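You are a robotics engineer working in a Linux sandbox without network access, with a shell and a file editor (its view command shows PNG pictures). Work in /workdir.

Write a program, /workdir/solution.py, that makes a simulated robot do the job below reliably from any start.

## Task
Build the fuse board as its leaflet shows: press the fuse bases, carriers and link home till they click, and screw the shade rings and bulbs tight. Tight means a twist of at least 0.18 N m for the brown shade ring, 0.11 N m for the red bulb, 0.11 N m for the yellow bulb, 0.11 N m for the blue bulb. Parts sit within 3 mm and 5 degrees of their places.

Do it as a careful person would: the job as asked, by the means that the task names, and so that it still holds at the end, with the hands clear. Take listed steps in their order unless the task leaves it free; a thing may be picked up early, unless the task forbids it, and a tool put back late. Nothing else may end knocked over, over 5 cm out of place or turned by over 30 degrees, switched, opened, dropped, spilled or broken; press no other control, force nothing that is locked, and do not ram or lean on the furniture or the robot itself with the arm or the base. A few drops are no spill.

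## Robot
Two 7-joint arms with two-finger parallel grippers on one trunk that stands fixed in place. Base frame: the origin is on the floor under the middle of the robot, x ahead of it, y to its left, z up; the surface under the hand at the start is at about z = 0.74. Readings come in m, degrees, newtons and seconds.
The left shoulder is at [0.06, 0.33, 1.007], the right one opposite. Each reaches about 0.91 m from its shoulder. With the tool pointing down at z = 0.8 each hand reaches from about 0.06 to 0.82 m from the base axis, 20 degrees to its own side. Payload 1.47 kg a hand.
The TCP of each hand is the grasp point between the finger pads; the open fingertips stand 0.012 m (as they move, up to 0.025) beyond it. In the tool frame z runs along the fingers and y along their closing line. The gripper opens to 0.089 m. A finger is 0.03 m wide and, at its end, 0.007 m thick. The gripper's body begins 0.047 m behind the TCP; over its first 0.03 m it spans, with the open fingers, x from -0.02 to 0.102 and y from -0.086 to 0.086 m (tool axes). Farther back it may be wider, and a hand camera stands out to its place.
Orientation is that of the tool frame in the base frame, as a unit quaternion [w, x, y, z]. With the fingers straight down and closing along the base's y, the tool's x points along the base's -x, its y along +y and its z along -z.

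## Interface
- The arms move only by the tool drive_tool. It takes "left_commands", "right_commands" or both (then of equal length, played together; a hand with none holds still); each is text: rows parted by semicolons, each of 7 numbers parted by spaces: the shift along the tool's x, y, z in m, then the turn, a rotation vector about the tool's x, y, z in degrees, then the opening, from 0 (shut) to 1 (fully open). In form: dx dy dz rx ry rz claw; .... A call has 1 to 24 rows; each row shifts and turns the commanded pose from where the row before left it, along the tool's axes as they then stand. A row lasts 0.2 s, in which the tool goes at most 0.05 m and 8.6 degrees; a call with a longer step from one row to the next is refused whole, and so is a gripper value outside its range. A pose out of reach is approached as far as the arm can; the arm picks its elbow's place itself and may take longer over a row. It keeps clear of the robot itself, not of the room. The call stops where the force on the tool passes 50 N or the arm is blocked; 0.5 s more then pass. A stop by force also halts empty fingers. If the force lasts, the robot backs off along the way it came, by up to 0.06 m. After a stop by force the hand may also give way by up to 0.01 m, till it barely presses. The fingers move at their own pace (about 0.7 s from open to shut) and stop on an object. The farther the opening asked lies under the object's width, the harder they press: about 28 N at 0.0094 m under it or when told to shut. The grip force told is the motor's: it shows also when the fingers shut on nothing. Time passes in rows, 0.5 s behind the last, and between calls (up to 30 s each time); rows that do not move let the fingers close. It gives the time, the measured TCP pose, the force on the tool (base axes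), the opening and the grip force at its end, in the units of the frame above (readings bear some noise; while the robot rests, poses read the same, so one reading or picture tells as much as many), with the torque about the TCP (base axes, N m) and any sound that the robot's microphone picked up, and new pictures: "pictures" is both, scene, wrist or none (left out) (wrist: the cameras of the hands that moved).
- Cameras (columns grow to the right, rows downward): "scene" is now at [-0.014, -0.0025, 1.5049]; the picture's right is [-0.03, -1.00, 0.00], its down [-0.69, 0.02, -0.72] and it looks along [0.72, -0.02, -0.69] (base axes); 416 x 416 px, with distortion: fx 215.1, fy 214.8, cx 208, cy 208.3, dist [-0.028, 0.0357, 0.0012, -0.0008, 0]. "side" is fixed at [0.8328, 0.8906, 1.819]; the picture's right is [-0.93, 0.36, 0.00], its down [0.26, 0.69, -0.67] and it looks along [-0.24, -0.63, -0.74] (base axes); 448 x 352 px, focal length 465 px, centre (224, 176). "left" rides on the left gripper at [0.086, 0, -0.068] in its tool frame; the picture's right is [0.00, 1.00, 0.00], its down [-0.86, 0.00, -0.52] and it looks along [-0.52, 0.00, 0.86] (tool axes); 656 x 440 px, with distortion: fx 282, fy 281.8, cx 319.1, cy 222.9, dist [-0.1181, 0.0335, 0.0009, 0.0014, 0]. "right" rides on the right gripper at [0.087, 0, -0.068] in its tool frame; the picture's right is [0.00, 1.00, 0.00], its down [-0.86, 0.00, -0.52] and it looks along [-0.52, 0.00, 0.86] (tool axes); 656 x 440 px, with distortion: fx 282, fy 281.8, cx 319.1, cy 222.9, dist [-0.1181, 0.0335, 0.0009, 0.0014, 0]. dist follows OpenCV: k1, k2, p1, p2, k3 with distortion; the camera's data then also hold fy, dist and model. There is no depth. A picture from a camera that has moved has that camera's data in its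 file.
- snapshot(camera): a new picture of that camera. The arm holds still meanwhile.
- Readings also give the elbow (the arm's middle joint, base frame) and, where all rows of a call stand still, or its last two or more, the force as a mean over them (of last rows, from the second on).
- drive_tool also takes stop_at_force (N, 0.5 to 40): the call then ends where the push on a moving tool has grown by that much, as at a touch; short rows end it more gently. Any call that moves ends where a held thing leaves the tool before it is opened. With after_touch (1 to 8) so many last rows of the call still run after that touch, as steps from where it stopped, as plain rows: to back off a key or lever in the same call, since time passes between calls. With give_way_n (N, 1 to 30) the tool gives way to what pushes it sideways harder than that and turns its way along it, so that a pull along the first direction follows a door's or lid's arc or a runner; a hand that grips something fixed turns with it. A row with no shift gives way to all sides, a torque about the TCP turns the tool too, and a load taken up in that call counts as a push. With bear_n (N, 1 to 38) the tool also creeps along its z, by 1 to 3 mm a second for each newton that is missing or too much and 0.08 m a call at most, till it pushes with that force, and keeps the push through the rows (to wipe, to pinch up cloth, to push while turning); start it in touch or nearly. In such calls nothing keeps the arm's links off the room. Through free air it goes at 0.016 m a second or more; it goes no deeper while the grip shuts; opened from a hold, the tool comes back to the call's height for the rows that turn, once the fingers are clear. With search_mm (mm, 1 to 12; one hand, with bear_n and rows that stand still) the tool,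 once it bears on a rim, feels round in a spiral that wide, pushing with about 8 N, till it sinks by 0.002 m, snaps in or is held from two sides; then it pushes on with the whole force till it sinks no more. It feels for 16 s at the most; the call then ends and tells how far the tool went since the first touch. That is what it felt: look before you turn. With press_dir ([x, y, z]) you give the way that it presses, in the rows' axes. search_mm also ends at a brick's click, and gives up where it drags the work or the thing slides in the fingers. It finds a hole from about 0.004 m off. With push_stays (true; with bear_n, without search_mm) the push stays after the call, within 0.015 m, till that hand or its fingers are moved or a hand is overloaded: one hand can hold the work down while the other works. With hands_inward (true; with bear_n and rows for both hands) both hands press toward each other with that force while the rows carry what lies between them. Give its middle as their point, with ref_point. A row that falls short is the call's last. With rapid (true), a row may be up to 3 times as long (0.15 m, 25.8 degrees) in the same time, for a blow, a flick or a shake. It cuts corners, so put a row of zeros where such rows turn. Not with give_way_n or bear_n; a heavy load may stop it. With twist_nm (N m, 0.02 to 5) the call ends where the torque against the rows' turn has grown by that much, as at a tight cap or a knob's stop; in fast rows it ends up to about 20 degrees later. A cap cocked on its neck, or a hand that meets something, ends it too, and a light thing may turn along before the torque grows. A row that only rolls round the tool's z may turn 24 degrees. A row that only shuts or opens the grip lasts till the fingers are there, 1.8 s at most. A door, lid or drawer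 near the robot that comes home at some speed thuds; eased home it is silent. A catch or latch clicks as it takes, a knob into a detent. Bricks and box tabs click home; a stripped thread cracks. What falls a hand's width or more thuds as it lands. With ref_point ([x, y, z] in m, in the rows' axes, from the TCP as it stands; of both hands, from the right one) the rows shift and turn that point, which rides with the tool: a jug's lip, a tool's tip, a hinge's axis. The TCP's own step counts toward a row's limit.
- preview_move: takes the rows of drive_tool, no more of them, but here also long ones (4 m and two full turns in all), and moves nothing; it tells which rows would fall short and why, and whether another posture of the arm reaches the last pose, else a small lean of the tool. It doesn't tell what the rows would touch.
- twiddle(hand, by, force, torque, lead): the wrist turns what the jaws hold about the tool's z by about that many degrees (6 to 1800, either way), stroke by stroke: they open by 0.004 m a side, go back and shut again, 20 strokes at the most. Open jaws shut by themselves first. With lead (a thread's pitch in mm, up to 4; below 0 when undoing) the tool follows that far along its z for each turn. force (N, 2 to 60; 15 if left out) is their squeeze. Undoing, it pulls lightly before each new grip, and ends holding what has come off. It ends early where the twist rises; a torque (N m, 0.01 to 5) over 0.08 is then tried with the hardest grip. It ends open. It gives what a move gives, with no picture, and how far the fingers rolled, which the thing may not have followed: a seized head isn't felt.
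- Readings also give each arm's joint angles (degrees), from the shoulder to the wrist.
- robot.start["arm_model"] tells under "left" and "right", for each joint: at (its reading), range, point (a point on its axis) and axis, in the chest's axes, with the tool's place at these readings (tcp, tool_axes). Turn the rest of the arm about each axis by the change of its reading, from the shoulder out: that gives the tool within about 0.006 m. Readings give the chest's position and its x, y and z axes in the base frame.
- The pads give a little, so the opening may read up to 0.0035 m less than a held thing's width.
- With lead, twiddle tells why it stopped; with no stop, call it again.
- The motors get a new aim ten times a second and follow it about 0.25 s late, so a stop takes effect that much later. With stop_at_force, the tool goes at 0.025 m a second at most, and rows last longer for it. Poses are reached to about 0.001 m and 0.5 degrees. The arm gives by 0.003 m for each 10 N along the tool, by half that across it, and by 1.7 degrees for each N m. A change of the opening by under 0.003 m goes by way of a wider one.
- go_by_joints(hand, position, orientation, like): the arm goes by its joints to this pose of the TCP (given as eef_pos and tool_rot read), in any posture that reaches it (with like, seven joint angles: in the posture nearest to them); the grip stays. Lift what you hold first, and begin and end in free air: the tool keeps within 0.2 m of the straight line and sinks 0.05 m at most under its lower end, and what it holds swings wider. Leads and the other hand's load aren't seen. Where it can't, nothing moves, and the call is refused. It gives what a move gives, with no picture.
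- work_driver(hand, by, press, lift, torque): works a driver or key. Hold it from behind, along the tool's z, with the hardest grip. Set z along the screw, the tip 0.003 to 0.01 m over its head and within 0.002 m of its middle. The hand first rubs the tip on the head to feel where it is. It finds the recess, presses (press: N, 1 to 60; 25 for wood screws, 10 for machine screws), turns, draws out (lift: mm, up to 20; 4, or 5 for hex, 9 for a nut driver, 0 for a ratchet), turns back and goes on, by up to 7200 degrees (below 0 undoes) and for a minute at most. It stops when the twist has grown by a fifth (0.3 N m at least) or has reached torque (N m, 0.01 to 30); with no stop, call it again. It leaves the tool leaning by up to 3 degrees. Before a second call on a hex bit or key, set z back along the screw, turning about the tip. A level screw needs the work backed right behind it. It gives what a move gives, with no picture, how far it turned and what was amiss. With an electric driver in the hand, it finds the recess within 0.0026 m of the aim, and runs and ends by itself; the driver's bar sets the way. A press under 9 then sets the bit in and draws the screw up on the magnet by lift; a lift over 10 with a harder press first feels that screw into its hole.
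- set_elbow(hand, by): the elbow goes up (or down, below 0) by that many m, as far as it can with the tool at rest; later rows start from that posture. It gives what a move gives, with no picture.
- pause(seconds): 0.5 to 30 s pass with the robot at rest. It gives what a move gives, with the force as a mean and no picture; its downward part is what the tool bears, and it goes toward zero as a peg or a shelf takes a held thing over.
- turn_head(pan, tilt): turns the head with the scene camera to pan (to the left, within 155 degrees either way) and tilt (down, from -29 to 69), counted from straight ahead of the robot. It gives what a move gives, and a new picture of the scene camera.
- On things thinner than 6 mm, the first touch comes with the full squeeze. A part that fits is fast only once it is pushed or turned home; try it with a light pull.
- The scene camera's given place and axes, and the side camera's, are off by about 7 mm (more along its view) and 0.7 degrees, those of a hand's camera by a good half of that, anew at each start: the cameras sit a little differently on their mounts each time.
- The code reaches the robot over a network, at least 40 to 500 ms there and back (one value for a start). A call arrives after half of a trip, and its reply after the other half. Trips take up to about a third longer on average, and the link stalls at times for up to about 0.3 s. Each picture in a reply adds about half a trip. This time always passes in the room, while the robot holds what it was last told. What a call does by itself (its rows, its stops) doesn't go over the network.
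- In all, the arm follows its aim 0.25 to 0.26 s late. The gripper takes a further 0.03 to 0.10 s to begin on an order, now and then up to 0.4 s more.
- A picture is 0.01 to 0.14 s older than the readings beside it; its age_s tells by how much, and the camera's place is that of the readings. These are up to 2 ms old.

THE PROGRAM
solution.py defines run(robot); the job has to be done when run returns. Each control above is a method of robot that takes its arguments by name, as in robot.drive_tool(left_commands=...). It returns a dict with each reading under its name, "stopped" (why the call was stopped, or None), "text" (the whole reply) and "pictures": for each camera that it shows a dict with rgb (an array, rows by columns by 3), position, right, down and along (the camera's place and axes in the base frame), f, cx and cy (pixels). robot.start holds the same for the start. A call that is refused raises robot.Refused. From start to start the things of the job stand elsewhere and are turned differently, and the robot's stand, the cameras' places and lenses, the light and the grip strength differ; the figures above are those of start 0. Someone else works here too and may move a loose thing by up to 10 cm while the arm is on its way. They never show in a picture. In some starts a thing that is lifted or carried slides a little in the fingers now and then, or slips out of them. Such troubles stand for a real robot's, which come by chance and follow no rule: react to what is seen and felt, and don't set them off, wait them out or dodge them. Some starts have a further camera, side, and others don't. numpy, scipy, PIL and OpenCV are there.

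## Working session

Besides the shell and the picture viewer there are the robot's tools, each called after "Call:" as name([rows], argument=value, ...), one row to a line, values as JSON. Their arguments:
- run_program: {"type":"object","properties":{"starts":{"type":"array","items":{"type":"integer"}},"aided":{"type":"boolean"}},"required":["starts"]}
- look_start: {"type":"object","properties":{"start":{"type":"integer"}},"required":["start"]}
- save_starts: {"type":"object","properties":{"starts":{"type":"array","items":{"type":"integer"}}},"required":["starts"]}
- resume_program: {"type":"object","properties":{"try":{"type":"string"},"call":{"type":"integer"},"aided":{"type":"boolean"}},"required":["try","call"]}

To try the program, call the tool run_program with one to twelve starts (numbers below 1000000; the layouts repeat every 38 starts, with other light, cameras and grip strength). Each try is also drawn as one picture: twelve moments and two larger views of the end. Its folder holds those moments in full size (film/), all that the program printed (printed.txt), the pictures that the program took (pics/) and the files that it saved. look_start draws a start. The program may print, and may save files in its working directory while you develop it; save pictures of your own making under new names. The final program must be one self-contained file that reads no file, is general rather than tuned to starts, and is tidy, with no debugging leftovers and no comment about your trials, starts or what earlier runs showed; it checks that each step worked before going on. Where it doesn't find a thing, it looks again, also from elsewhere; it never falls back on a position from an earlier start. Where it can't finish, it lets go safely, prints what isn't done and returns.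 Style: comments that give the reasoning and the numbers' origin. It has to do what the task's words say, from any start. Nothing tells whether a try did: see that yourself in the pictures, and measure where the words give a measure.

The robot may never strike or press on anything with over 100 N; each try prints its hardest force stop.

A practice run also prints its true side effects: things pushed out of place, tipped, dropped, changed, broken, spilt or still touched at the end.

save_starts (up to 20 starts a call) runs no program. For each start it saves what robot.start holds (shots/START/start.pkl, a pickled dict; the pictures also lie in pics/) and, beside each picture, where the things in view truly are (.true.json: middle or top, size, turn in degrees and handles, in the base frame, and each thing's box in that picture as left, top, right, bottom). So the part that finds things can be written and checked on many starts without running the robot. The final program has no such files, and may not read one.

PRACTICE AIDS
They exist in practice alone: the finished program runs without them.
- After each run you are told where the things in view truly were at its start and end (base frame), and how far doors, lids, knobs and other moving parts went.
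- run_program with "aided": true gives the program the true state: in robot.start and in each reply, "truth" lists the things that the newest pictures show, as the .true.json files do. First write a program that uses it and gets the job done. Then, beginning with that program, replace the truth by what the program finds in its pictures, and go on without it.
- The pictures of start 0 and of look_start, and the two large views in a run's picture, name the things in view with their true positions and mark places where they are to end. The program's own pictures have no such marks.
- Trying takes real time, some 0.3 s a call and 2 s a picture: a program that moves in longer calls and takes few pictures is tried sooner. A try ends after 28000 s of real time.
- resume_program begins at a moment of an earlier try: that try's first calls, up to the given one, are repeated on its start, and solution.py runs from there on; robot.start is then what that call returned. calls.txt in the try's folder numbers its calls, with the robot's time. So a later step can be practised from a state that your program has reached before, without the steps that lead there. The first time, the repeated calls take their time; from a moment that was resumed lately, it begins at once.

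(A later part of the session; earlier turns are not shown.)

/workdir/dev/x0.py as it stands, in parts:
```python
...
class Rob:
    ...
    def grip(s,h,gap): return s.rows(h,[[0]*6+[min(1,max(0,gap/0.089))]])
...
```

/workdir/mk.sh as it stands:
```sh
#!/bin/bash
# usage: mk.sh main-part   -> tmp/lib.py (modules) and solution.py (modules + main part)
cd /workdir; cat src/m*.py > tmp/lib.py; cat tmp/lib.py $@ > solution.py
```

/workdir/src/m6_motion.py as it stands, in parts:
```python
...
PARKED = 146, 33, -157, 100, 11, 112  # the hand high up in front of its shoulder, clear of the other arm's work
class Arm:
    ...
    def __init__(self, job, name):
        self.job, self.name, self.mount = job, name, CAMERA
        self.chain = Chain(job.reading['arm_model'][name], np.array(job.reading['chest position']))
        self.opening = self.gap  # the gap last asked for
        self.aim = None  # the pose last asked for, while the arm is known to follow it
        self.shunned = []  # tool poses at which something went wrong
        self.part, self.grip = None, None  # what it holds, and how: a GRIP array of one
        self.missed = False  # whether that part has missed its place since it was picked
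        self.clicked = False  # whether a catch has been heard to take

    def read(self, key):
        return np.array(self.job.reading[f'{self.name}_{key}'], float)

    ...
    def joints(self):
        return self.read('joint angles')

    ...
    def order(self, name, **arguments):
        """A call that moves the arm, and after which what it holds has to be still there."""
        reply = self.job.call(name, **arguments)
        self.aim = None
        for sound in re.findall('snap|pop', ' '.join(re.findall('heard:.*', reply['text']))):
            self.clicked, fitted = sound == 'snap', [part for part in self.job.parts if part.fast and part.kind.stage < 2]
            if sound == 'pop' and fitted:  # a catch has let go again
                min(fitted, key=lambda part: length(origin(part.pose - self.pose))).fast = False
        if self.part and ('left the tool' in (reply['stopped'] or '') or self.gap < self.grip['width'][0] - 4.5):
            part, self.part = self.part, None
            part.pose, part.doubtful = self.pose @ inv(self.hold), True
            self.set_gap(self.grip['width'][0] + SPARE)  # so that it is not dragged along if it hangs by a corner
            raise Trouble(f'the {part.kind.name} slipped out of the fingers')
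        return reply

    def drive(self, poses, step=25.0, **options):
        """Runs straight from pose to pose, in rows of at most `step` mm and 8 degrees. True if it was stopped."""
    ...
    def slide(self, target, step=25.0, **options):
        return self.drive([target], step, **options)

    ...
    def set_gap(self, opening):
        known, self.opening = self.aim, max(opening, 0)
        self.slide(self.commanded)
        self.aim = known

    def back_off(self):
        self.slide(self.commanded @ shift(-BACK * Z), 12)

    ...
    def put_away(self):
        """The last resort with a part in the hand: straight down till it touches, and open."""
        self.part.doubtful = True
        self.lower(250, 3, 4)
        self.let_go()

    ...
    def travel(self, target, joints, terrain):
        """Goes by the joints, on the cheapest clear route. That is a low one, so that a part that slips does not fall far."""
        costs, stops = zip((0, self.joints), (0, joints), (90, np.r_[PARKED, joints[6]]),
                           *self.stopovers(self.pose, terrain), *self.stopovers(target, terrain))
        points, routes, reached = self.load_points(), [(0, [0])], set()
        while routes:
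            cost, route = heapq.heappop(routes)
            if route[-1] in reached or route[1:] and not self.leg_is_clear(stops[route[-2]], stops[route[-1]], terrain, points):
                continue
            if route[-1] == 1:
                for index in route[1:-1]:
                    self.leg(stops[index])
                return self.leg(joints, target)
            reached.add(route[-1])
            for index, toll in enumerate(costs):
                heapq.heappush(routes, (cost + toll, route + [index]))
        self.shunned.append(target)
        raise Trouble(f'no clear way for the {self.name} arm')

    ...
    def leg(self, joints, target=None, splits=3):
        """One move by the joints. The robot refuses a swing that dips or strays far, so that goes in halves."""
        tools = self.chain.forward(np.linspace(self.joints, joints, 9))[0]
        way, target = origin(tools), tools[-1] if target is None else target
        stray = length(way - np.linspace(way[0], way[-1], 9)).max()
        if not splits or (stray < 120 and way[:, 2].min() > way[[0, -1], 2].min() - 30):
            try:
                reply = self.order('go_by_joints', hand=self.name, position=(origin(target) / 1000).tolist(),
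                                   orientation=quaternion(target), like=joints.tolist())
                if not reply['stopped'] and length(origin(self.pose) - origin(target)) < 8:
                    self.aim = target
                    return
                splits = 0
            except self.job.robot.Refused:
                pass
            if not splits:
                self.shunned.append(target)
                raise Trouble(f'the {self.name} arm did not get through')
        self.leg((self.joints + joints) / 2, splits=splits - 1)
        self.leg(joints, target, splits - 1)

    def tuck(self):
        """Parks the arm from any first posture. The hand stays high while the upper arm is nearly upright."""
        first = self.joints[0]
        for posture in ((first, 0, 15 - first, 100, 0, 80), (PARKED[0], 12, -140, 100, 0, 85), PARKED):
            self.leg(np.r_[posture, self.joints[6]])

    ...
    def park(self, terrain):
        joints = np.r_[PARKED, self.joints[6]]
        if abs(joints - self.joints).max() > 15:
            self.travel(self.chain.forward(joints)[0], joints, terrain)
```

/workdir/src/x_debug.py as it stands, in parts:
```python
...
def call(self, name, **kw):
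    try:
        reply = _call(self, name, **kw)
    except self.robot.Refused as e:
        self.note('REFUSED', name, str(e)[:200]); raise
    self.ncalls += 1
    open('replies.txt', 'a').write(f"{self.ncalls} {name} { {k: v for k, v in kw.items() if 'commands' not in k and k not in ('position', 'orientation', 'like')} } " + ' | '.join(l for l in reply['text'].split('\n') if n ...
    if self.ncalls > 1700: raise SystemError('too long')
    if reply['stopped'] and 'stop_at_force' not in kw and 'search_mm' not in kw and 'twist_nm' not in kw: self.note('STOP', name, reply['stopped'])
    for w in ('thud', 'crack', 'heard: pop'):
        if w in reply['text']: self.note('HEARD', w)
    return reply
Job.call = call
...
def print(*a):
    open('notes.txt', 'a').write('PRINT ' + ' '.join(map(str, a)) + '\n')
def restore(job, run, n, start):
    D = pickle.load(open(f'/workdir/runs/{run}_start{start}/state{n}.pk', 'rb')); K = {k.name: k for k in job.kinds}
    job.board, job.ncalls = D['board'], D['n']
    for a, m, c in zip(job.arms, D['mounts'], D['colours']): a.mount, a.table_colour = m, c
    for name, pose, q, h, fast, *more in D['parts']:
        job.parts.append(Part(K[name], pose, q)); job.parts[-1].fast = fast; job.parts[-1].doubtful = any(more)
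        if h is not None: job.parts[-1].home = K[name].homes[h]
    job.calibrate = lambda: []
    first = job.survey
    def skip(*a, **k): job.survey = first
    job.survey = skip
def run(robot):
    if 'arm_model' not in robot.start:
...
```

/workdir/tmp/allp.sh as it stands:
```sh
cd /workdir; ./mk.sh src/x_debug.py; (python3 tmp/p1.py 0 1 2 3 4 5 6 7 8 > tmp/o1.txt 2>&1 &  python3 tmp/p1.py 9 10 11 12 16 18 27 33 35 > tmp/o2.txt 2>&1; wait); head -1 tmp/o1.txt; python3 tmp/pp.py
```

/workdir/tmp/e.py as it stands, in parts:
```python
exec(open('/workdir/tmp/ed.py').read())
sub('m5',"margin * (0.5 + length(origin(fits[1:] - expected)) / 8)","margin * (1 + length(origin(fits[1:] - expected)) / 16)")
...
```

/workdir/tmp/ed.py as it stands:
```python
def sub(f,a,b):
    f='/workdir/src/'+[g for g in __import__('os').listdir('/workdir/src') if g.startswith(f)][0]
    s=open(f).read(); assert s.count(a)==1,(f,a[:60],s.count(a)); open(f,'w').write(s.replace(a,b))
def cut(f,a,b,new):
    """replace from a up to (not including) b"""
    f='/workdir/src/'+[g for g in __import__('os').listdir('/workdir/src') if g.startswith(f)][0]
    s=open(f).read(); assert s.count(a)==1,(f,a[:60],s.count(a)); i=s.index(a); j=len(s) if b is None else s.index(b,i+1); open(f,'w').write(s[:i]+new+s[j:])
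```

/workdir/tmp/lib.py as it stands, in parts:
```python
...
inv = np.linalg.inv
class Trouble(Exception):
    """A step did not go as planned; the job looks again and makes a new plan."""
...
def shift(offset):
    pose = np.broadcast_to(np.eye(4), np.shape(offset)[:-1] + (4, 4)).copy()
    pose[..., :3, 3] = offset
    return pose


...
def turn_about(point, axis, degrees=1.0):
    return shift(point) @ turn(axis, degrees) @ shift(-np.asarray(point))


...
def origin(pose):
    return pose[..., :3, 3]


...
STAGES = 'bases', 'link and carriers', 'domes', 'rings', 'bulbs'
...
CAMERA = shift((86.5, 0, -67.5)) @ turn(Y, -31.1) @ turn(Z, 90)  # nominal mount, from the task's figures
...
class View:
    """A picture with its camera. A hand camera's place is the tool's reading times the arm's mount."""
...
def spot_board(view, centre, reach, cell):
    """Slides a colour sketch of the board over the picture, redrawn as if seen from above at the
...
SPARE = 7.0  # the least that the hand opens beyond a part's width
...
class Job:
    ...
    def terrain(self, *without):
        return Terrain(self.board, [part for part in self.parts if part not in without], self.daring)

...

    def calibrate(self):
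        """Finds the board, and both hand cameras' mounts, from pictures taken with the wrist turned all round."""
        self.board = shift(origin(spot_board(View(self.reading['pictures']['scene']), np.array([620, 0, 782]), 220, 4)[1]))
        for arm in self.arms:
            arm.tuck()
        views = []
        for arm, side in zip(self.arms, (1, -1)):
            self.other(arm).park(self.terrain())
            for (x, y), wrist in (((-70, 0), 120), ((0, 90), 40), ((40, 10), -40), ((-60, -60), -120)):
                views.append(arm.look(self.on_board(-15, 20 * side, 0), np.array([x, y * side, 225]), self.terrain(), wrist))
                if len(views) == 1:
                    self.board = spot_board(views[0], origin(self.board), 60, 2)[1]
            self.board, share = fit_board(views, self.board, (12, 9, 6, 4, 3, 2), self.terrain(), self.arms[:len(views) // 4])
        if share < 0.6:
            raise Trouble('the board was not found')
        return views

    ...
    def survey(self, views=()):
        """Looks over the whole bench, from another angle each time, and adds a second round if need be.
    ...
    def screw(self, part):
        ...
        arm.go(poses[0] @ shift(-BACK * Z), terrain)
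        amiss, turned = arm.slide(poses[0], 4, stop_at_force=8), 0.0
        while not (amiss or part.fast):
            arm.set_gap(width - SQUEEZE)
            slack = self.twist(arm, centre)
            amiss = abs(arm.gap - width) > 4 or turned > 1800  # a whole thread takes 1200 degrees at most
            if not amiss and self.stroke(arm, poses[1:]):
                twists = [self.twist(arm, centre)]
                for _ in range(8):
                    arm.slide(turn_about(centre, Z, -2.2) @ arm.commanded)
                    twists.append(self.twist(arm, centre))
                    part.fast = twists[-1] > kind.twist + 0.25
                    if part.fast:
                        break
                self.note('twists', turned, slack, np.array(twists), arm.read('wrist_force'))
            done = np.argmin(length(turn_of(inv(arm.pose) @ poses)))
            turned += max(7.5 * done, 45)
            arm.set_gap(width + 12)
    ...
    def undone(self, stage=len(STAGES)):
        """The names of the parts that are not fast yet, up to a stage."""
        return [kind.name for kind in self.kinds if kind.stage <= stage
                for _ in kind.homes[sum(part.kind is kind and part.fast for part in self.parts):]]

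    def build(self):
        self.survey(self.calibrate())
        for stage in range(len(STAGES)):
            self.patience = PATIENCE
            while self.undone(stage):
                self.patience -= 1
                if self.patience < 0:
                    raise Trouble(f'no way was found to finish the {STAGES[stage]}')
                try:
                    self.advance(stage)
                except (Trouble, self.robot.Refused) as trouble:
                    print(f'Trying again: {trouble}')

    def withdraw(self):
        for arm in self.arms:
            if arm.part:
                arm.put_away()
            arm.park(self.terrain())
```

```bash
cd /workdir; cat > tmp/e1.py <<'E'
exec(open('/workdir/tmp/ed.py').read())
cut('m6', "            part, self.part = self.part, None\n", "        return reply", '''            part, self.part = self.part, None
            part.pose, part.doubtful = self.pose @ inv(self.hold), True
            self.set_gap(self.grip['width'][0] + SPARE)  # so that it is not dragged along if it hangs by a corner
            if name == 'drive_tool':
                self.back_off()
            raise Trouble(f'the {part.kind.name} slipped out of the fingers')
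''')
sub('m6', "        self.shunned = []  # tool poses at which something went wrong\n", "        self.shunned = []  # tool poses at which something went wrong\n        self.trail = []  # the last postures that it went through, which offer a way back\n")
sub('m6', "(90, np.r_[PARKED, joints[6]]),\n", "(90, np.r_[PARKED, joints[6]]), *[(60, stop) for stop in self.trail],\n")
sub('m6', "                    self.aim = target\n", "                    self.aim, self.trail = target, self.trail[-9:] + [joints]\n")
cut('m8', "    def calibrate(self):", "        for arm in self.arms:\n            arm.tuck()", '''    def calibrate(self, scene):
        """Finds the board, and both hand cameras' mounts, from pictures taken with the wrist turned all round.
        The head's picture gives the first guess; the bench puts the board within 220 mm of the point given."""
        self.board = shift(origin(spot_board(View(scene), np.array([620, 0, 782]), 220, 4)[1]))
''')
sub('m8', "            arm.tuck()\n", "            arm.mount = CAMERA\n            arm.tuck()\n")
cut('m8', "    def build(self):", "        for stage in range(len(STAGES)):", '''    def find_things(self):
        scene = self.robot.start['pictures']['scene']
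        for tilt in (45, 55, 35):
            try:
                return self.survey(self.calibrate(scene))
            except Trouble as trouble:
                print(f'Looking again: {trouble}')
                scene = self.call('turn_head', pan=0, tilt=tilt)['pictures']['scene']
        raise Trouble('the board was not found')

    def build(self):
        self.find_things()
''')
cut('m8', "    def withdraw(self):", None, '''    def withdraw(self):
        for arm in sorted(self.arms, key=lambda arm: arm.part is None):
            try:
                if arm.part:
                    arm.put_away()
                arm.park(self.terrain())
            except (Trouble, self.robot.Refused) as trouble:
                print(f'The {arm.name} arm stays where it is: {trouble}')


def run(robot):
    job = Job(robot)
    try:
        job.build()
    except (Trouble, robot.Refused) as trouble:
        print(f'Giving up: {trouble}')
    job.withdraw()
    print(f'Not done: {", ".join(job.undone())}' if job.undone() else 'The fuse board is built.')
''')
s=open('src/x_debug.py').read()
s=s.replace("""    job.calibrate = lambda: []
    first = job.survey
    def skip(*a, **k): job.survey = first
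    job.survey = skip
""","""    job.find_things = lambda: None
""")
open('src/x_debug.py','w').write(s)
E
python tmp/e1.py; ./mk.sh src/x_debug.py; python -c "import solution"; for s in 1 2 4 7 8 9 10 11; do echo == $s; grep -E "twists|turned" runs/024_start$s/notes.txt | awk '{$1=""; printf "%s |", $0} END {print ""}' | sed -e 's/ \[[^]]*\] |/ |/g' -e 's/twists//g' -e 's/turned/T/g' | cut -c1-700; done
```

```text
== 1
  450.00 0.01 [-0.03 0.04 0.1 0.09 0.08 0.08 0.09 0.09 0.13] |  862.50 0.02 [-0.02 0.04 0.09 0.03 0.04 0.05 0.13 0.19 0.1 ] |  907.50 0.03 [-0.29 0.38 0.35 0.47] | T 1005.00 62.20 |  300.00 -0.01 [-0.01 0.09 0.09 0.04 0.02 0.11 0.11 0.04 0.07] |  750.00 -0.03 [-0.06 0.06 0.08 0.07 0.1 0.09 0.13 0.15 0.13] |  900.00 -0.00 [-0.08 0.5 ] | T 967.50 62.00 |  300.00 0.03 [-0.05 0.03 0.05 0.08 0.03 0.08 0.08 0.12 0.12] |  750.00 -0.03 [-0.02 0.06 0.03 0.06 0.09 0.1 0.09 0.13 0.09] |  855.00 -0.02 [-0.21 0.29 0.15 0.55] | T 1005.00 62.00 |  750.00 -0.02 [-0.17 0.19 0.2 0.21 0.21 0.66] | T 817.50 55.90 |  750.00 0.02 [-0.17 0.2 0.19 0.2 0.32 0.46] | T 825.00 55.60 |  750.00 -0.02 [-0.18 0.21 0.22 0.2
== 2
  450.00 0.05 [-0.06 0.06 0.07 0.1 0.07 0.08 0.1 0.1 0.16] |  900.00 0.05 [-0.04 0.08 0.09 0.21 0.29 0.3 0.17 0.45] | T 1012.50 62.50 |  450.00 -0.01 [-0.09 0.06 0.1 0.13 0.12 0.16 0.1 0.19 0.16] |  862.50 0.03 [-0.02 0.04 0.02 0.02 0.02 0.05 0.06 0.11 0.12] |  945.00 0.01 [-0.11 0.15 0.25 0.27 0.27 0.14 0.1 0.16 0.31] |  1042.50 0.05 [-0.12 0.49] | T 1087.50 61.80 |  450.00 -0.01 [-0.01 0.07 0.09 0.06 0.09 0.1 0.11 0.1 0.11] |  825.00 -0.02 [-0.03 0.05 0.03 -0. 0. 0.03 0.08 0.08 0.06] |  907.50 0.00 [-0.05 0.12 0.28 0.48] | T 1020.00 61.50 |  750.00 -0.00 [-0.18 0.15 0.16 0.19 0.18 0.67] | T 817.50 55.50 |  750.00 0.03 [-0.21 0.21 0.17 0.21 0.22 0.9 ] | T 825.00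 55.80 |  750.00 0.00 [-0.18 
== 4
  450.00 0.01 [-0.04 0.09 0.09 0.06 0.09 0.11 0.08 0.11 0.12] |  645.00 0.00 [-0.03 0. 0.03 0.01 0.02 0.06 0.09 0.03 0.08] |  915.00 0.01 [-0.17 0.23 0.33 0.3 0.43 0.33 0.3 0.21 0.14] |  1042.50 -0.10 [-0.15 0.17 0.25 0.34 0.31 0.54] | T 1087.50 61.60 |  300.00 0.03 [-0.06 0.09 0.08 0.09 0.08 0.13 0.11 0.14 0.15] |  577.50 0.01 [-0.08 0.04 0.11 0.1 0.09 0.12 0.09 0.15 0.11] |  825.00 0.02 [-0.13 0.11 0.2 0.27 0.28 0.37 0.42 0.48] | T 967.50 61.40 |  300.00 0.01 [-0.04 0.01 0.02 0.03 0.07 0.02 0.11 0.07 0.04] |  585.00 -0.02 [-0.06 0.06 0.04 0.08 0.07 0.04 0.12 0.04 0.17] |  1005.00 -0.09 [-0.25 0.37 0.38 0.48] | T 1050.00 61.60 |  750.00 -0.03 [-0.16 0.2 0.2 0.16 0.2 0.7 ] | T 825.00 55.60 |
== 7
  600.00 0.04 [-0.08 0.07 0.07 0.12 0.06 0.08 0.12 0.12 0.13] |  952.50 -0.01 [-0.19 0.27 0.38 0.45] | T 1035.00 61.60 |  450.00 -0.01 [0.01 0.04 0.04 0.08 0.07 0.04 0.05 0.14 0.19] |  945.00 0.02 [-0.19 0.22 0.2 0.25 0.34 0.46] | T 1035.00 61.10 |  600.00 -0.01 [-0.07 0.05 0.03 0.09 0.11 0.09 0.14 0.11 0.14] |  945.00 0.02 [-0.21 0.29 0.41 0.35 0.33 0.2 0.26 0.12 0.19] |  1020.00 0.10 [-0.14 0.43 0.43] | T 1065.00 61.50 |  750.00 0.01 [-0.13 0.18 0.19 0.15 0.2 0.06 0.23 0.34 0.59] | T 817.50 56.30 |  750.00 0.02 [-0.18 0.17 0.17 0.15 0.44] | T 825.00 55.80 |  750.00 -0.01 [-0.16 0.19 0.19 0.24 0.15 0.24 0.28 0.45] | T 840.00 55.50 |
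== 8
  450.00 0.02 [-0.06 0.05 0.11 0.09 0.08 0.1 0.13 0.1 0.11] |  877.50 0.01 [-0.02 -0. 0.04 0.07 0.08 0.05 0.02 0.03 0.06] |  990.00 -0.01 [-0.04 0.29 0.32 0.53] | T 1035.00 61.60 |  600.00 -0.01 [-0.09 0.09 0.08 0.13 0.13 0.01 0.01 0.15 0.04] |  945.00 0.04 [-0.08 0.16 0.23 0.24 0.32 0.38 0.47] | T 1035.00 61.70 |  300.00 0.01 [-0.05 0.08 0.07 0.08 0.08 0.08 0.14 0.11 0.13] |  750.00 -0.00 [-0.04 0.07 0.06 0.04 0.03 0.04 0.04 0.06 0.04] |  982.50 -0.04 [-0.09 0.38 0.64] | T 1027.50 62.70 |  750.00 -0.00 [-0.15 0.18 0.19 0.2 0.23 0.43] | T 817.50 55.90 |  750.00 0.04 [-0.18 0.19 0.17 0.13 0.21 0.66] | T 825.00 55.40 |  750.00 0.05 [-0.01 0.18 0.2 0.18 0.17 0.26 0.36] | T 840.00 55.40 |
== 9
  450.00 0.01 [-0.08 0.06 0.07 0.16 0.06 0.2 0.18 0.06 0.24] |  862.50 0.01 [-0.03 0.07 0.04 0.04 0.09 0.03 0.09 0.12 0.14] |  975.00 0.06 [-0.14 0.14 0.35 0.4 0.4 0.35 0.28 0.18 0.16] |  1020.00 -0.06 [-0.46 0.65] | T 1065.00 62.20 |  600.00 0.02 [-0.06 0.06 0.06 0.06 0.07 0.12 0.13 0.14 0.11] |  945.00 0.01 [-0.24 0.33 0.4 0.43] | T 997.50 61.70 |  450.00 -0.03 [-0.11 0.11 0.11 0.16 0.12 0.12 0.1 0.16 0.18] |  870.00 -0.01 [-0.09 0.05 0.05 0.09 0.04 0.08 0.11 0.08 0.14] |  997.50 0.02 [-0.23 0.14 0.4 0.56] | T 1042.50 62.50 |  750.00 -0.01 [-0.22 0.14 0.2 0.2 0.2 0.51] | T 810.00 55.50 |  750.00 -0.01 [-0.15 0.18 0.18 0.22 0.22 0.64] | T 825.00 55.60 |  750.00 0.01 [-0.15 0.22 0.2 0.19 0.4
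== 10
  600.00 0.05 [-0.06 0.1 0.07 0.08 0.09 0.1 0.13 0.08 0.11] |  945.00 -0.01 [-0.2 0.26 0.32 0.41 0.39 0.37 0.27 0.29 0.18] |  1042.50 0.16 [-0.32 0.67] | T 1087.50 61.40 |  300.00 0.01 [-0.05 0.07 0.07 0.07 0.11 0.16 0.16 0.14 0.16] |  750.00 -0.02 [0.04 0.08 0.02 0.1 0.1 0.11 0.12 0.06 0.11] |  990.00 0.02 [-0.02 0.08 0.12 0.22 0.21 0.31 0.47] | T 1035.00 61.30 |  450.00 0.02 [-0.13 0.18 0.05 0.05 0.2 0.1 0.06 0.13 0.08] |  802.50 -0.04 [-0.07 0.05 0.08 0.06 0.12 0.1 0.15 0.15 0.15] |  915.00 0.03 [-0.15 0.63] | T 1005.00 61.60 |  750.00 -0.01 [-0.18 0.2 0.22 0.19 0.2 0.37] | T 832.50 55.80 |  750.00 0.01 [-0.17 0.19 0.13 0.2 0.17 0.83] | T 810.00 55.50 |  750.00 0.01 [-0.2 0.2 0.21 0.18 0.
== 11
  600.00 0.01 [-0.08 0.1 0.1 0.12 0.08 0.1 0.11 0.1 0.09] |  945.00 -0.02 [-0.25 0.23 0.35 0.5 ] | T 1012.50 61.70 |  450.00 0.01 [-0.04 0.04 0.06 0.06 0.11 0.07 0.09 0.07 0.12] |  870.00 -0.02 [-0.13 0.1 0.28 0.29 0.36 0.19 0.2 0.21 0.08] |  1020.00 0.05 [-0.27 0.26 0.19 0.18 0.1 0.28 0.42 0.41 0.59] | T 1065.00 61.50 |  600.00 -0.01 [-0.06 0.08 0.05 0.12 0.11 0.08 0.08 0.06 0.22] |  945.00 -0.03 [-0.21 0.29 0.39 0.45] | T 1020.00 61.70 |  750.00 0.02 [-0.21 0.19 0.2 0.2 0.42] | T 817.50 55.50 |  750.00 0.04 [-0.18 0.16 0.17 0.22 0.18 0.16 0.27 0.42] | T 825.00 55.60 |  750.00 0.02 [-0.16 0.19 0.22 0.2 0.18 0.35 0.38] | T 840.00 55.60 |
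```

```bash
cd /workdir; cat > tmp/e1.py <<'E'
exec(open('/workdir/tmp/ed.py').read())
sub('m8', "for _ in range(8):\n                    arm.slide(turn_about(centre, Z, -2.2)", "for _ in range(12):\n                    arm.slide(turn_about(centre, Z, -1.5)")
E
python tmp/e1.py; ./mk.sh src/x_debug.py; python -c "import solution"; du -sh runs; df -h /workdir | tail -1; free -m | head -2
```

```text
2.7G	runs
/dev/vda        252G  4.4G   77G   6% /
               total        used        free      shared  buff/cache   available
Mem:            3984         401        3366          13         457        3582
```

Call:
run_program(starts=[13,14,15,16,17,18,19,20,21], aided=true)

```text
start 13: the program ran to its end; ended at 1558 s after 731 calls; force stops 0; side effects: none; picture: runs/025_start13/film.png
truly, at the start (base frame, m): cream lamp dome middle [0.415, 0.048, 0.758], turned 107.0 degrees; cream lamp dome middle [0.427, -0.115, 0.76], turned 17.0 degrees; cream lamp dome middle [0.453, -0.383, 0.761], turned -153.0 degrees; large fuse base middle [0.513, 0.287, 0.767], turned -90.0 degrees; large fuse carrier middle [0.637, 0.365, 0.773], turned 66.0 degrees; brown shade ring middle [0.734, -0.079, 0.758], turned -82.0 degrees; red bulb middle [0.507, -0.279, 0.789], turned 21.0 degrees; medium fuse base middle [0.726, 0.184, 0.765], turned -15.0 degrees; medium fuse carrier middle [0.414, 0.171, 0.754], turned 0.0 degrees; brown shade ring middle [0.5, -0.469, 0.746], turned 83.0 degrees; yellow bulb middle [0.711, -0.43, 0.777], turned 163.0 degrees; small fuse base middle [0.41, 0.338, 0.751], turned 56.0 degrees; small fuse carrier middle [0.426, 0.269, 0.759], turned 168.0 degrees; brown shade ring middle [0.438, -0.28, 0.757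], turned -3.0 degrees; blue bulb middle [0.74, -0.148, 0.789], turned -108.0 degrees; black neutral link middle [0.68, 0.306, 0.763], turned 49.0 degrees
truly, at the end (base frame, m): cream lamp dome middle [0.637, 0.108, 0.794], turned 142.0 degrees; cream lamp dome middle [0.638, 0.022, 0.794], turned 177.0 degrees; cream lamp dome middle [0.637, -0.066, 0.794], turned 136.0 degrees; large fuse base middle [0.538, 0.11, 0.797], turned -90.0 degrees; large fuse carrier middle [0.538, 0.11, 0.819], turned 90.0 degrees; brown shade ring middle [0.638, 0.109, 0.812], turned -18.0 degrees; red bulb middle [0.638, 0.109, 0.839], turned 160.0 degrees; medium fuse base middle [0.537, 0.023, 0.795], turned -90.0 degrees; medium fuse carrier middle [0.538, 0.023, 0.815], turned -90.0 degrees; brown shade ring middle [0.637, -0.065, 0.812], turned -126.0 degrees; yellow bulb middle [0.637, 0.022, 0.839], turned 7.0 degrees; small fuse base middle [0.537, -0.064, 0.793], turned 90.0 degrees; small fuse carrier middle [0.538, -0.064, 0.811], turned -90.0 degrees; brown shade ring middle [0.637, 0.022, 0.812], turned -80.0 degrees; blue bulb middle [0.637, -0.065, 0.839], turned -165.0 degrees; black neutral link middle [0.537, -0.123, 0.806], turned 89.0 degrees
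fast 16 calls 730 cpu 78 MB 322 troubles 0

start 14: the program ran to its end; ended at 1528 s after 818 calls; force stops 0; side effects: none; picture: runs/025_start14/film.png
truly, at the start (base frame, m): cream lamp dome middle [0.55, -0.368, 0.764], turned -82.0 degrees; cream lamp dome middle [0.449, -0.235, 0.764], turned -132.0 degrees; cream lamp dome middle [0.46, -0.354, 0.764], turned -69.0 degrees; large fuse base middle [0.417, 0.306, 0.762], turned -163.0 degrees; large fuse carrier middle [0.638, 0.22, 0.773], turned -90.0 degrees; brown shade ring middle [0.436, -0.462, 0.746], turned 37.0 degrees; red bulb middle [0.713, -0.28, 0.792], turned 90.0 degrees; medium fuse base middle [0.422, 0.024, 0.761], turned 132.0 degrees; medium fuse carrier middle [0.535, 0.268, 0.771], turned 164.0 degrees; brown shade ring middle [0.644, -0.196, 0.758], turned 153.0 degrees; yellow bulb middle [0.622, -0.276, 0.789], turned -168.0 degrees; small fuse base middle [0.513, 0.355, 0.763], turned -90.0 degrees; small fuse carrier middle [0.594, 0.357, 0.764], turned -77.0 degrees; brown shade ring middle [0.654, -0.403, 0.755], turned -103.0 degrees; blue bulb middle [0.735, -0.137, 0.789], turned 24.0 degrees; black neutral link middle [0.719, 0.242, 0.763], turned 25.0 degrees
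truly, at the end (base frame, m): cream lamp dome middle [0.639, 0.023, 0.794], turned -144.0 degrees; cream lamp dome middle [0.639, 0.11, 0.794], turned 129.0 degrees; cream lamp dome middle [0.639, -0.064, 0.794], turned -145.0 degrees; large fuse base middle [0.539, 0.11, 0.797], turned 90.0 degrees; large fuse carrier middle [0.539, 0.11, 0.819], turned -90.0 degrees; brown shade ring middle [0.639, -0.064, 0.812], turned -145.0 degrees; red bulb middle [0.639, 0.11, 0.839], turned 71.0 degrees; medium fuse base middle [0.539, 0.023, 0.795], turned 90.0 degrees; medium fuse carrier middle [0.54, 0.023, 0.815], turned -90.0 degrees; brown shade ring middle [0.639, 0.11, 0.812], turned -46.0 degrees; yellow bulb middle [0.639, 0.023, 0.839], turned 28.0 degrees; small fuse base middle [0.539, -0.064, 0.793], turned -90.0 degrees; small fuse carrier middle [0.54, -0.064, 0.811], turned -90.0 degrees; brown shade ring middle [0.639, 0.023, 0.812], turned 98.0 degrees; blue bulb middle [0.639, -0.064, 0.839], turned -148.0 degrees; black neutral link middle [0.539, -0.123, 0.806], turned 90.0 degrees
fast 16 calls 818 cpu 81 MB 320 troubles 1

start 15: the program ran to its end; ended at 1529 s after 818 calls; force stops 0; side effects: none; picture: runs/025_start15/film.png
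truly, at the start (base frame, m): cream lamp dome middle [0.458, -0.424, 0.752], turned 77.0 degrees; cream lamp dome middle [0.523, -0.254, 0.764], turned 9.0 degrees; cream lamp dome middle [0.552, -0.44, 0.764], turned 111.0 degrees; large fuse base middle [0.542, 0.275, 0.767], turned -12.0 degrees; large fuse carrier middle [0.688, 0.17, 0.773], turned -90.0 degrees; brown shade ring middle [0.75, -0.498, 0.746], turned 48.0 degrees; red bulb middle [0.763, -0.33, 0.792], turned 90.0 degrees; medium fuse base middle [0.563, 0.17, 0.765], turned -90.0 degrees; medium fuse carrier middle [0.787, 0.154, 0.771], turned 8.0 degrees; brown shade ring middle [0.389, -0.213, 0.746], turned -17.0 degrees; yellow bulb middle [0.678, -0.272, 0.789], turned -35.0 degrees; small fuse base middle [0.451, 0.119, 0.751], turned 39.0 degrees; small fuse carrier middle [0.612, 0.26, 0.764], turned -4.0 degrees; brown shade ring middle [0.643, -0.451, 0.756], turned -16.0 degrees; blue bulb middle [0.799, -0.253, 0.789], turned -80.0 degrees; black neutral link middle [0.645, 0.34, 0.763], turned 66.0 degrees
truly, at the end (base frame, m): cream lamp dome middle [0.688, -0.114, 0.794], turned -147.0 degrees; cream lamp dome middle [0.691, 0.06, 0.794], turned 32.0 degrees; cream lamp dome middle [0.69, -0.026, 0.794], turned -56.0 degrees; large fuse base middle [0.59, 0.06, 0.797], turned 89.0 degrees; large fuse carrier middle [0.59, 0.06, 0.819], turned -91.0 degrees; brown shade ring middle [0.689, -0.114, 0.812], turned 175.0 degrees; red bulb middle [0.69, 0.06, 0.839], turned -28.0 degrees; medium fuse base middle [0.589, -0.027, 0.795], turned 89.0 degrees; medium fuse carrier middle [0.59, -0.027, 0.815], turned -91.0 degrees; brown shade ring middle [0.69, 0.06, 0.812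], turned -62.0 degrees; yellow bulb middle [0.689, -0.027, 0.839], turned -53.0 degrees; small fuse base middle [0.589, -0.114, 0.793], turned -90.0 degrees; small fuse carrier middle [0.589, -0.114, 0.811], turned 90.0 degrees; brown shade ring middle [0.689, -0.027, 0.812], turned 176.0 degrees; blue bulb middle [0.689, -0.114, 0.839], turned 132.0 degrees; black neutral link middle [0.588, -0.173, 0.806], turned 90.0 degrees
fast 16 calls 817 cpu 81 MB 320 troubles 0

start 16: the program ran to its end; ended at 1531 s after 790 calls; force stops 0; side effects: none; picture: runs/025_start16/film.png
truly, at the start (base frame, m): cream lamp dome middle [0.702, -0.43, 0.752], turned -123.0 degrees; cream lamp dome middle [0.406, -0.25, 0.752], turned 23.0 degrees; cream lamp dome middle [0.601, -0.402, 0.762], turned -122.0 degrees; large fuse base middle [0.402, 0.168, 0.761], turned -40.0 degrees; large fuse carrier middle [0.399, 0.276, 0.759], turned -60.0 degrees; brown shade ring middle [0.631, -0.247, 0.758], turned -6.0 degrees; red bulb middle [0.486, -0.422, 0.777], turned 143.0 degrees; medium fuse base middle [0.427, 0.074, 0.759], turned -1.0 degrees; medium fuse carrier middle [0.736, 0.224, 0.771], turned -10.0 degrees; brown shade ring middle [0.539, -0.256, 0.758], turned 99.0 degrees; yellow bulb middle [0.713, -0.356, 0.792], turned 90.0 degrees; small fuse base middle [0.587, 0.24, 0.763], turned 44.0 degrees; small fuse carrier middle [0.404, 0.39, 0.752], turned -35.0 degrees; brown shade ring middle [0.723, -0.129, 0.758], turned 8.0 degrees; blue bulb middle [0.713, -0.204, 0.792], turned 90.0 degrees; black neutral link middle [0.726, 0.287, 0.772], turned -90.0 degrees
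truly, at the end (base frame, m): cream lamp dome middle [0.636, -0.065, 0.794], turned -13.0 degrees; cream lamp dome middle [0.637, 0.11, 0.794], turned -169.0 degrees; cream lamp dome middle [0.637, 0.023, 0.794], turned 4.0 degrees; large fuse base middle [0.537, 0.11, 0.797], turned -90.0 degrees; large fuse carrier middle [0.537, 0.11, 0.819], turned -90.0 degrees; brown shade ring middle [0.637, 0.023, 0.812], turned -158.0 degrees; red bulb middle [0.637, 0.11, 0.839], turned -165.0 degrees; medium fuse base middle [0.537, 0.023, 0.795], turned -90.0 degrees; medium fuse carrier middle [0.537, 0.023, 0.815], turned 90.0 degrees; brown shade ring middle [0.637, -0.064, 0.812], turned -40.0 degrees; yellow bulb middle [0.637, 0.023, 0.839], turned -65.0 degrees; small fuse base middle [0.537, -0.064, 0.793], turned 90.0 degrees; small fuse carrier middle [0.537, -0.064, 0.811], turned -90.0 degrees; brown shade ring middle [0.637, 0.11, 0.812], turned 87.0 degrees; blue bulb middle [0.637, -0.064, 0.839], turned 163.0 degrees; black neutral link middle [0.537, -0.123, 0.806], turned -90.0 degrees
fast 16 calls 790 cpu 87 MB 320 troubles 3

start 17: the program ran to its end; ended at 2133 s after 1307 calls; force stops 0; side effects: none; picture: runs/025_start17/film.png
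truly, at the start (base frame, m): cream lamp dome middle [0.406, 0.152, 0.752], turned 44.0 degrees; cream lamp dome middle [0.597, -0.235, 0.764], turned 7.0 degrees; cream lamp dome middle [0.406, -0.235, 0.752], turned -84.0 degrees; large fuse base middle [0.513, 0.4, 0.767], turned 165.0 degrees; large fuse carrier middle [0.736, -0.043, 0.771], turned 173.0 degrees; brown shade ring middle [0.583, -0.41, 0.746], turned -92.0 degrees; red bulb middle [0.742, -0.373, 0.777], turned -32.0 degrees; medium fuse base middle [0.589, 0.269, 0.765], turned 99.0 degrees; medium fuse carrier middle [0.667, 0.446, 0.768], turned 90.0 degrees; brown shade ring middle [0.446, -0.406, 0.746], turned 28.0 degrees; yellow bulb middle [0.713, -0.306, 0.792], turned 90.0 degrees; small fuse base middle [0.422, 0.404, 0.758], turned 35.0 degrees; small fuse carrier middle [0.723, 0.298, 0.764], turned -101.0 degrees; brown shade ring middle [0.553, -0.309, 0.758], turned 82.0 degrees; blue bulb middle [0.502, -0.156, 0.789], turned 170.0 degrees; black neutral link middle [0.726, 0.337, 0.772], turned -90.0 degrees
truly, at the end (base frame, m): cream lamp dome middle [0.639, 0.159, 0.794], turned -2.0 degrees; cream lamp dome middle [0.639, 0.072, 0.794], turned -175.0 degrees; cream lamp dome middle [0.638, -0.014, 0.794], turned -143.0 degrees; large fuse base middle [0.539, 0.16, 0.797], turned 90.0 degrees; large fuse carrier middle [0.539, 0.16, 0.819], turned 90.0 degrees; brown shade ring middle [0.639, 0.073, 0.812], turned 69.0 degrees; red bulb middle [0.376, 0.146, 0.76], turned 35.0 degrees; medium fuse base middle [0.539, 0.073, 0.795], turned 90.0 degrees; medium fuse carrier middle [0.539, 0.073, 0.815], turned 90.0 degrees; brown shade ring middle [0.639, -0.014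, 0.812], turned -168.0 degrees; yellow bulb middle [0.713, -0.306, 0.792], turned 90.0 degrees; small fuse base middle [0.539, -0.014, 0.793], turned -90.0 degrees; small fuse carrier middle [0.539, -0.014, 0.811], turned -90.0 degrees; brown shade ring middle [0.639, 0.16, 0.812], turned -116.0 degrees; blue bulb middle [0.502, -0.156, 0.789], turned 170.0 degrees; black neutral link middle [0.538, -0.073, 0.806], turned -90.0 degrees
fast 13 calls 1157 cpu 297 MB 347 troubles 41

start 18: the program ran to its end; ended at 1516 s after 808 calls; force stops 0; side effects: none; picture: runs/025_start18/film.png
truly, at the start (base frame, m): cream lamp dome middle [0.401, -0.124, 0.752], turned -122.0 degrees; cream lamp dome middle [0.403, -0.227, 0.752], turned -95.0 degrees; cream lamp dome middle [0.585, -0.158, 0.764], turned -166.0 degrees; large fuse base middle [0.425, 0.396, 0.764], turned -67.0 degrees; large fuse carrier middle [0.638, 0.27, 0.773], turned -90.0 degrees; brown shade ring middle [0.433, -0.41, 0.746], turned -123.0 degrees; red bulb middle [0.727, -0.025, 0.789], turned -134.0 degrees; medium fuse base middle [0.428, 0.094, 0.762], turned -134.0 degrees; medium fuse carrier middle [0.413, 0.258, 0.754], turned -156.0 degrees; brown shade ring middle [0.627, -0.295, 0.758], turned -31.0 degrees; yellow bulb middle [0.69, -0.378, 0.777], turned 124.0 degrees; small fuse base middle [0.739, 0.237, 0.763], turned -163.0 degrees; small fuse carrier middle [0.549, 0.423, 0.764], turned 2.0 degrees; brown shade ring middle [0.566, -0.411, 0.746], turned -34.0 degrees; blue bulb middle [0.713, -0.154, 0.792], turned 90.0 degrees; black neutral link middle [0.718, 0.399, 0.763], turned -82.0 degrees
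truly, at the end (base frame, m): cream lamp dome middle [0.637, 0.074, 0.794], turned -163.0 degrees; cream lamp dome middle [0.636, -0.013, 0.794], turned -141.0 degrees; cream lamp dome middle [0.638, 0.161, 0.794], turned -120.0 degrees; large fuse base middle [0.537, 0.16, 0.797], turned -90.0 degrees; large fuse carrier middle [0.537, 0.16, 0.82], turned -90.0 degrees; brown shade ring middle [0.637, -0.014, 0.812], turned 63.0 degrees; red bulb middle [0.637, 0.16, 0.839], turned -84.0 degrees; medium fuse base middle [0.537, 0.073, 0.795], turned 90.0 degrees; medium fuse carrier middle [0.537, 0.073, 0.815], turned 90.0 degrees; brown shade ring middle [0.637, 0.16, 0.812], turned 154.0 degrees; yellow bulb middle [0.637, 0.073, 0.839], turned 37.0 degrees; small fuse base middle [0.537, -0.014, 0.793], turned 90.0 degrees; small fuse carrier middle [0.538, -0.014, 0.811], turned 90.0 degrees; brown shade ring middle [0.637, 0.073, 0.812], turned 140.0 degrees; blue bulb middle [0.637, -0.014, 0.839], turned 176.0 degrees; black neutral link middle [0.537, -0.073, 0.806], turned 90.0 degrees
fast 16 calls 807 cpu 86 MB 320 troubles 1

start 19: the program ran to its end; ended at 1479 s after 845 calls; force stops 0; side effects: none; picture: runs/025_start19/film.png
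truly, at the start (base frame, m): cream lamp dome middle [0.458, -0.054, 0.752], turned -12.0 degrees; cream lamp dome middle [0.464, -0.131, 0.752], turned -7.0 degrees; cream lamp dome middle [0.568, -0.38, 0.752], turned -45.0 degrees; large fuse base middle [0.501, 0.359, 0.767], turned 86.0 degrees; large fuse carrier middle [0.624, 0.288, 0.771], turned -25.0 degrees; brown shade ring middle [0.641, -0.224, 0.758], turned -61.0 degrees; red bulb middle [0.725, -0.229, 0.789], turned 30.0 degrees; medium fuse base middle [0.619, 0.413, 0.765], turned 94.0 degrees; medium fuse carrier middle [0.742, 0.403, 0.771], turned 145.0 degrees; brown shade ring middle [0.49, 0.029, 0.758], turned -1.0 degrees; yellow bulb middle [0.449, -0.298, 0.759], turned 139.0 degrees; small fuse base middle [0.478, 0.263, 0.751], turned -3.0 degrees; small fuse carrier middle [0.798, 0.23, 0.771], turned 5.0 degrees; brown shade ring middle [0.672, -0.414, 0.746], turned 125.0 degrees; blue bulb middle [0.505, -0.235, 0.789], turned 143.0 degrees; black neutral link middle [0.794, 0.129, 0.763], turned -1.0 degrees
truly, at the end (base frame, m): cream lamp dome middle [0.687, 0.16, 0.794], turned -36.0 degrees; cream lamp dome middle [0.689, 0.072, 0.794], turned -2.0 degrees; cream lamp dome middle [0.687, -0.014, 0.794], turned 24.0 degrees; large fuse base middle [0.588, 0.16, 0.797], turned 90.0 degrees; large fuse carrier middle [0.588, 0.16, 0.819], turned 90.0 degrees; brown shade ring middle [0.688, 0.073, 0.812], turned 117.0 degrees; red bulb middle [0.688, 0.16, 0.839], turned -150.0 degrees; medium fuse base middle [0.588, 0.073, 0.795], turned 90.0 degrees; medium fuse carrier middle [0.588, 0.073, 0.816], turned 90.0 degrees; brown shade ring middle [0.688, 0.16, 0.812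], turned -137.0 degrees; yellow bulb middle [0.688, 0.073, 0.839], turned 120.0 degrees; small fuse base middle [0.588, -0.014, 0.793], turned -90.0 degrees; small fuse carrier middle [0.588, -0.014, 0.811], turned -90.0 degrees; brown shade ring middle [0.688, -0.014, 0.812], turned -60.0 degrees; blue bulb middle [0.688, -0.014, 0.839], turned -28.0 degrees; black neutral link middle [0.588, -0.073, 0.806], turned -90.0 degrees
fast 16 calls 844 cpu 95 MB 350 troubles 1

start 20: the program ran to its end; ended at 2104 s after 1378 calls; force stops 0; side effects: none; picture: runs/025_start20/film.png
truly, at the start (base frame, m): cream lamp dome middle [0.42, -0.334, 0.759], turned 171.0 degrees; cream lamp dome middle [0.519, -0.269, 0.764], turned 0.0 degrees; cream lamp dome middle [0.442, -0.431, 0.752], turned 32.0 degrees; large fuse base middle [0.399, 0.127, 0.761], turned 124.0 degrees; large fuse carrier middle [0.7, 0.213, 0.771], turned -92.0 degrees; brown shade ring middle [0.537, -0.456, 0.746], turned 157.0 degrees; red bulb middle [0.773, -0.439, 0.759], turned -13.0 degrees; medium fuse base middle [0.546, 0.213, 0.765], turned 164.0 degrees; medium fuse carrier middle [0.638, 0.355, 0.773], turned -90.0 degrees; brown shade ring middle [0.599, -0.198, 0.758], turned 165.0 degrees; yellow bulb middle [0.576, -0.364, 0.789], turned -128.0 degrees; small fuse base middle [0.736, 0.332, 0.763], turned -4.0 degrees; small fuse carrier middle [0.393, 0.327, 0.752], turned -124.0 degrees; brown shade ring middle [0.445, -0.189, 0.758], turned 4.0 degrees; blue bulb middle [0.654, -0.275, 0.789], turned -59.0 degrees; black neutral link middle [0.608, 0.29, 0.764], turned -28.0 degrees
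truly, at the end (base frame, m): cream lamp dome middle [0.639, 0.022, 0.794], turned -16.0 degrees; cream lamp dome middle [0.639, 0.109, 0.794], turned 54.0 degrees; cream lamp dome middle [0.638, -0.065, 0.794], turned -2.0 degrees; large fuse base middle [0.539, 0.11, 0.797], turned 90.0 degrees; large fuse carrier middle [0.539, 0.11, 0.819], turned -90.0 degrees; brown shade ring middle [0.638, -0.065, 0.812], turned -40.0 degrees; red bulb middle [0.773, -0.439, 0.759], turned -13.0 degrees; medium fuse base middle [0.538, 0.023, 0.795], turned -90.0 degrees; medium fuse carrier middle [0.539, 0.023, 0.815], turned -90.0 degrees; brown shade ring middle [0.639, 0.109, 0.812], turned -24.0 degrees; yellow bulb middle [0.638, 0.022, 0.839], turned 61.0 degrees; small fuse base middle [0.538, -0.064, 0.793], turned -90.0 degrees; small fuse carrier middle [0.538, -0.064, 0.812], turned -90.0 degrees; brown shade ring middle [0.638, 0.022, 0.812], turned -145.0 degrees; blue bulb middle [0.638, -0.065, 0.839], turned 13.0 degrees; black neutral link middle [0.538, -0.123, 0.806], turned -90.0 degrees
fast 15 calls 1378 cpu 208 MB 350 troubles 1

start 21: the program ran to its end; ended at 1512 s after 796 calls; force stops 0; side effects: none; picture: runs/025_start21/film.png
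truly, at the start (base frame, m): cream lamp dome middle [0.649, -0.387, 0.752], turned -134.0 degrees; cream lamp dome middle [0.488, -0.379, 0.752], turned -57.0 degrees; cream lamp dome middle [0.472, -0.034, 0.759], turned -13.0 degrees; large fuse base middle [0.448, 0.099, 0.761], turned -103.0 degrees; large fuse carrier middle [0.643, 0.285, 0.768], turned 49.0 degrees; brown shade ring middle [0.516, -0.257, 0.758], turned -8.0 degrees; red bulb middle [0.669, -0.29, 0.789], turned -136.0 degrees; medium fuse base middle [0.771, 0.109, 0.765], turned 17.0 degrees; medium fuse carrier middle [0.531, 0.315, 0.771], turned -77.0 degrees; brown shade ring middle [0.682, -0.193, 0.758], turned -128.0 degrees; yellow bulb middle [0.763, -0.306, 0.792], turned 90.0 degrees; small fuse base middle [0.767, 0.3, 0.763], turned -115.0 degrees; small fuse carrier middle [0.473, 0.239, 0.752], turned -180.0 degrees; brown shade ring middle [0.435, -0.177, 0.746], turned 77.0 degrees; blue bulb middle [0.777, 0.001, 0.789], turned -91.0 degrees; black neutral link middle [0.77, 0.393, 0.763], turned 89.0 degrees
truly, at the end (base frame, m): cream lamp dome middle [0.687, 0.073, 0.794], turned -65.0 degrees; cream lamp dome middle [0.689, -0.013, 0.794], turned 14.0 degrees; cream lamp dome middle [0.688, 0.16, 0.794], turned -113.0 degrees; large fuse base middle [0.588, 0.16, 0.797], turned -90.0 degrees; large fuse carrier middle [0.589, 0.16, 0.819], turned 90.0 degrees; brown shade ring middle [0.688, -0.014, 0.812], turned -26.0 degrees; red bulb middle [0.688, 0.16, 0.839], turned 80.0 degrees; medium fuse base middle [0.588, 0.073, 0.795], turned -90.0 degrees; medium fuse carrier middle [0.589, 0.073, 0.815], turned -90.0 degrees; brown shade ring middle [0.688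, 0.16, 0.812], turned 7.0 degrees; yellow bulb middle [0.688, 0.073, 0.839], turned -68.0 degrees; small fuse base middle [0.588, -0.014, 0.793], turned 90.0 degrees; small fuse carrier middle [0.588, -0.014, 0.811], turned -90.0 degrees; brown shade ring middle [0.688, 0.073, 0.812], turned 15.0 degrees; blue bulb middle [0.688, -0.014, 0.839], turned 75.0 degrees; black neutral link middle [0.588, -0.073, 0.806], turned -90.0 degrees
fast 16 calls 796 cpu 79 MB 322 troubles 1
```

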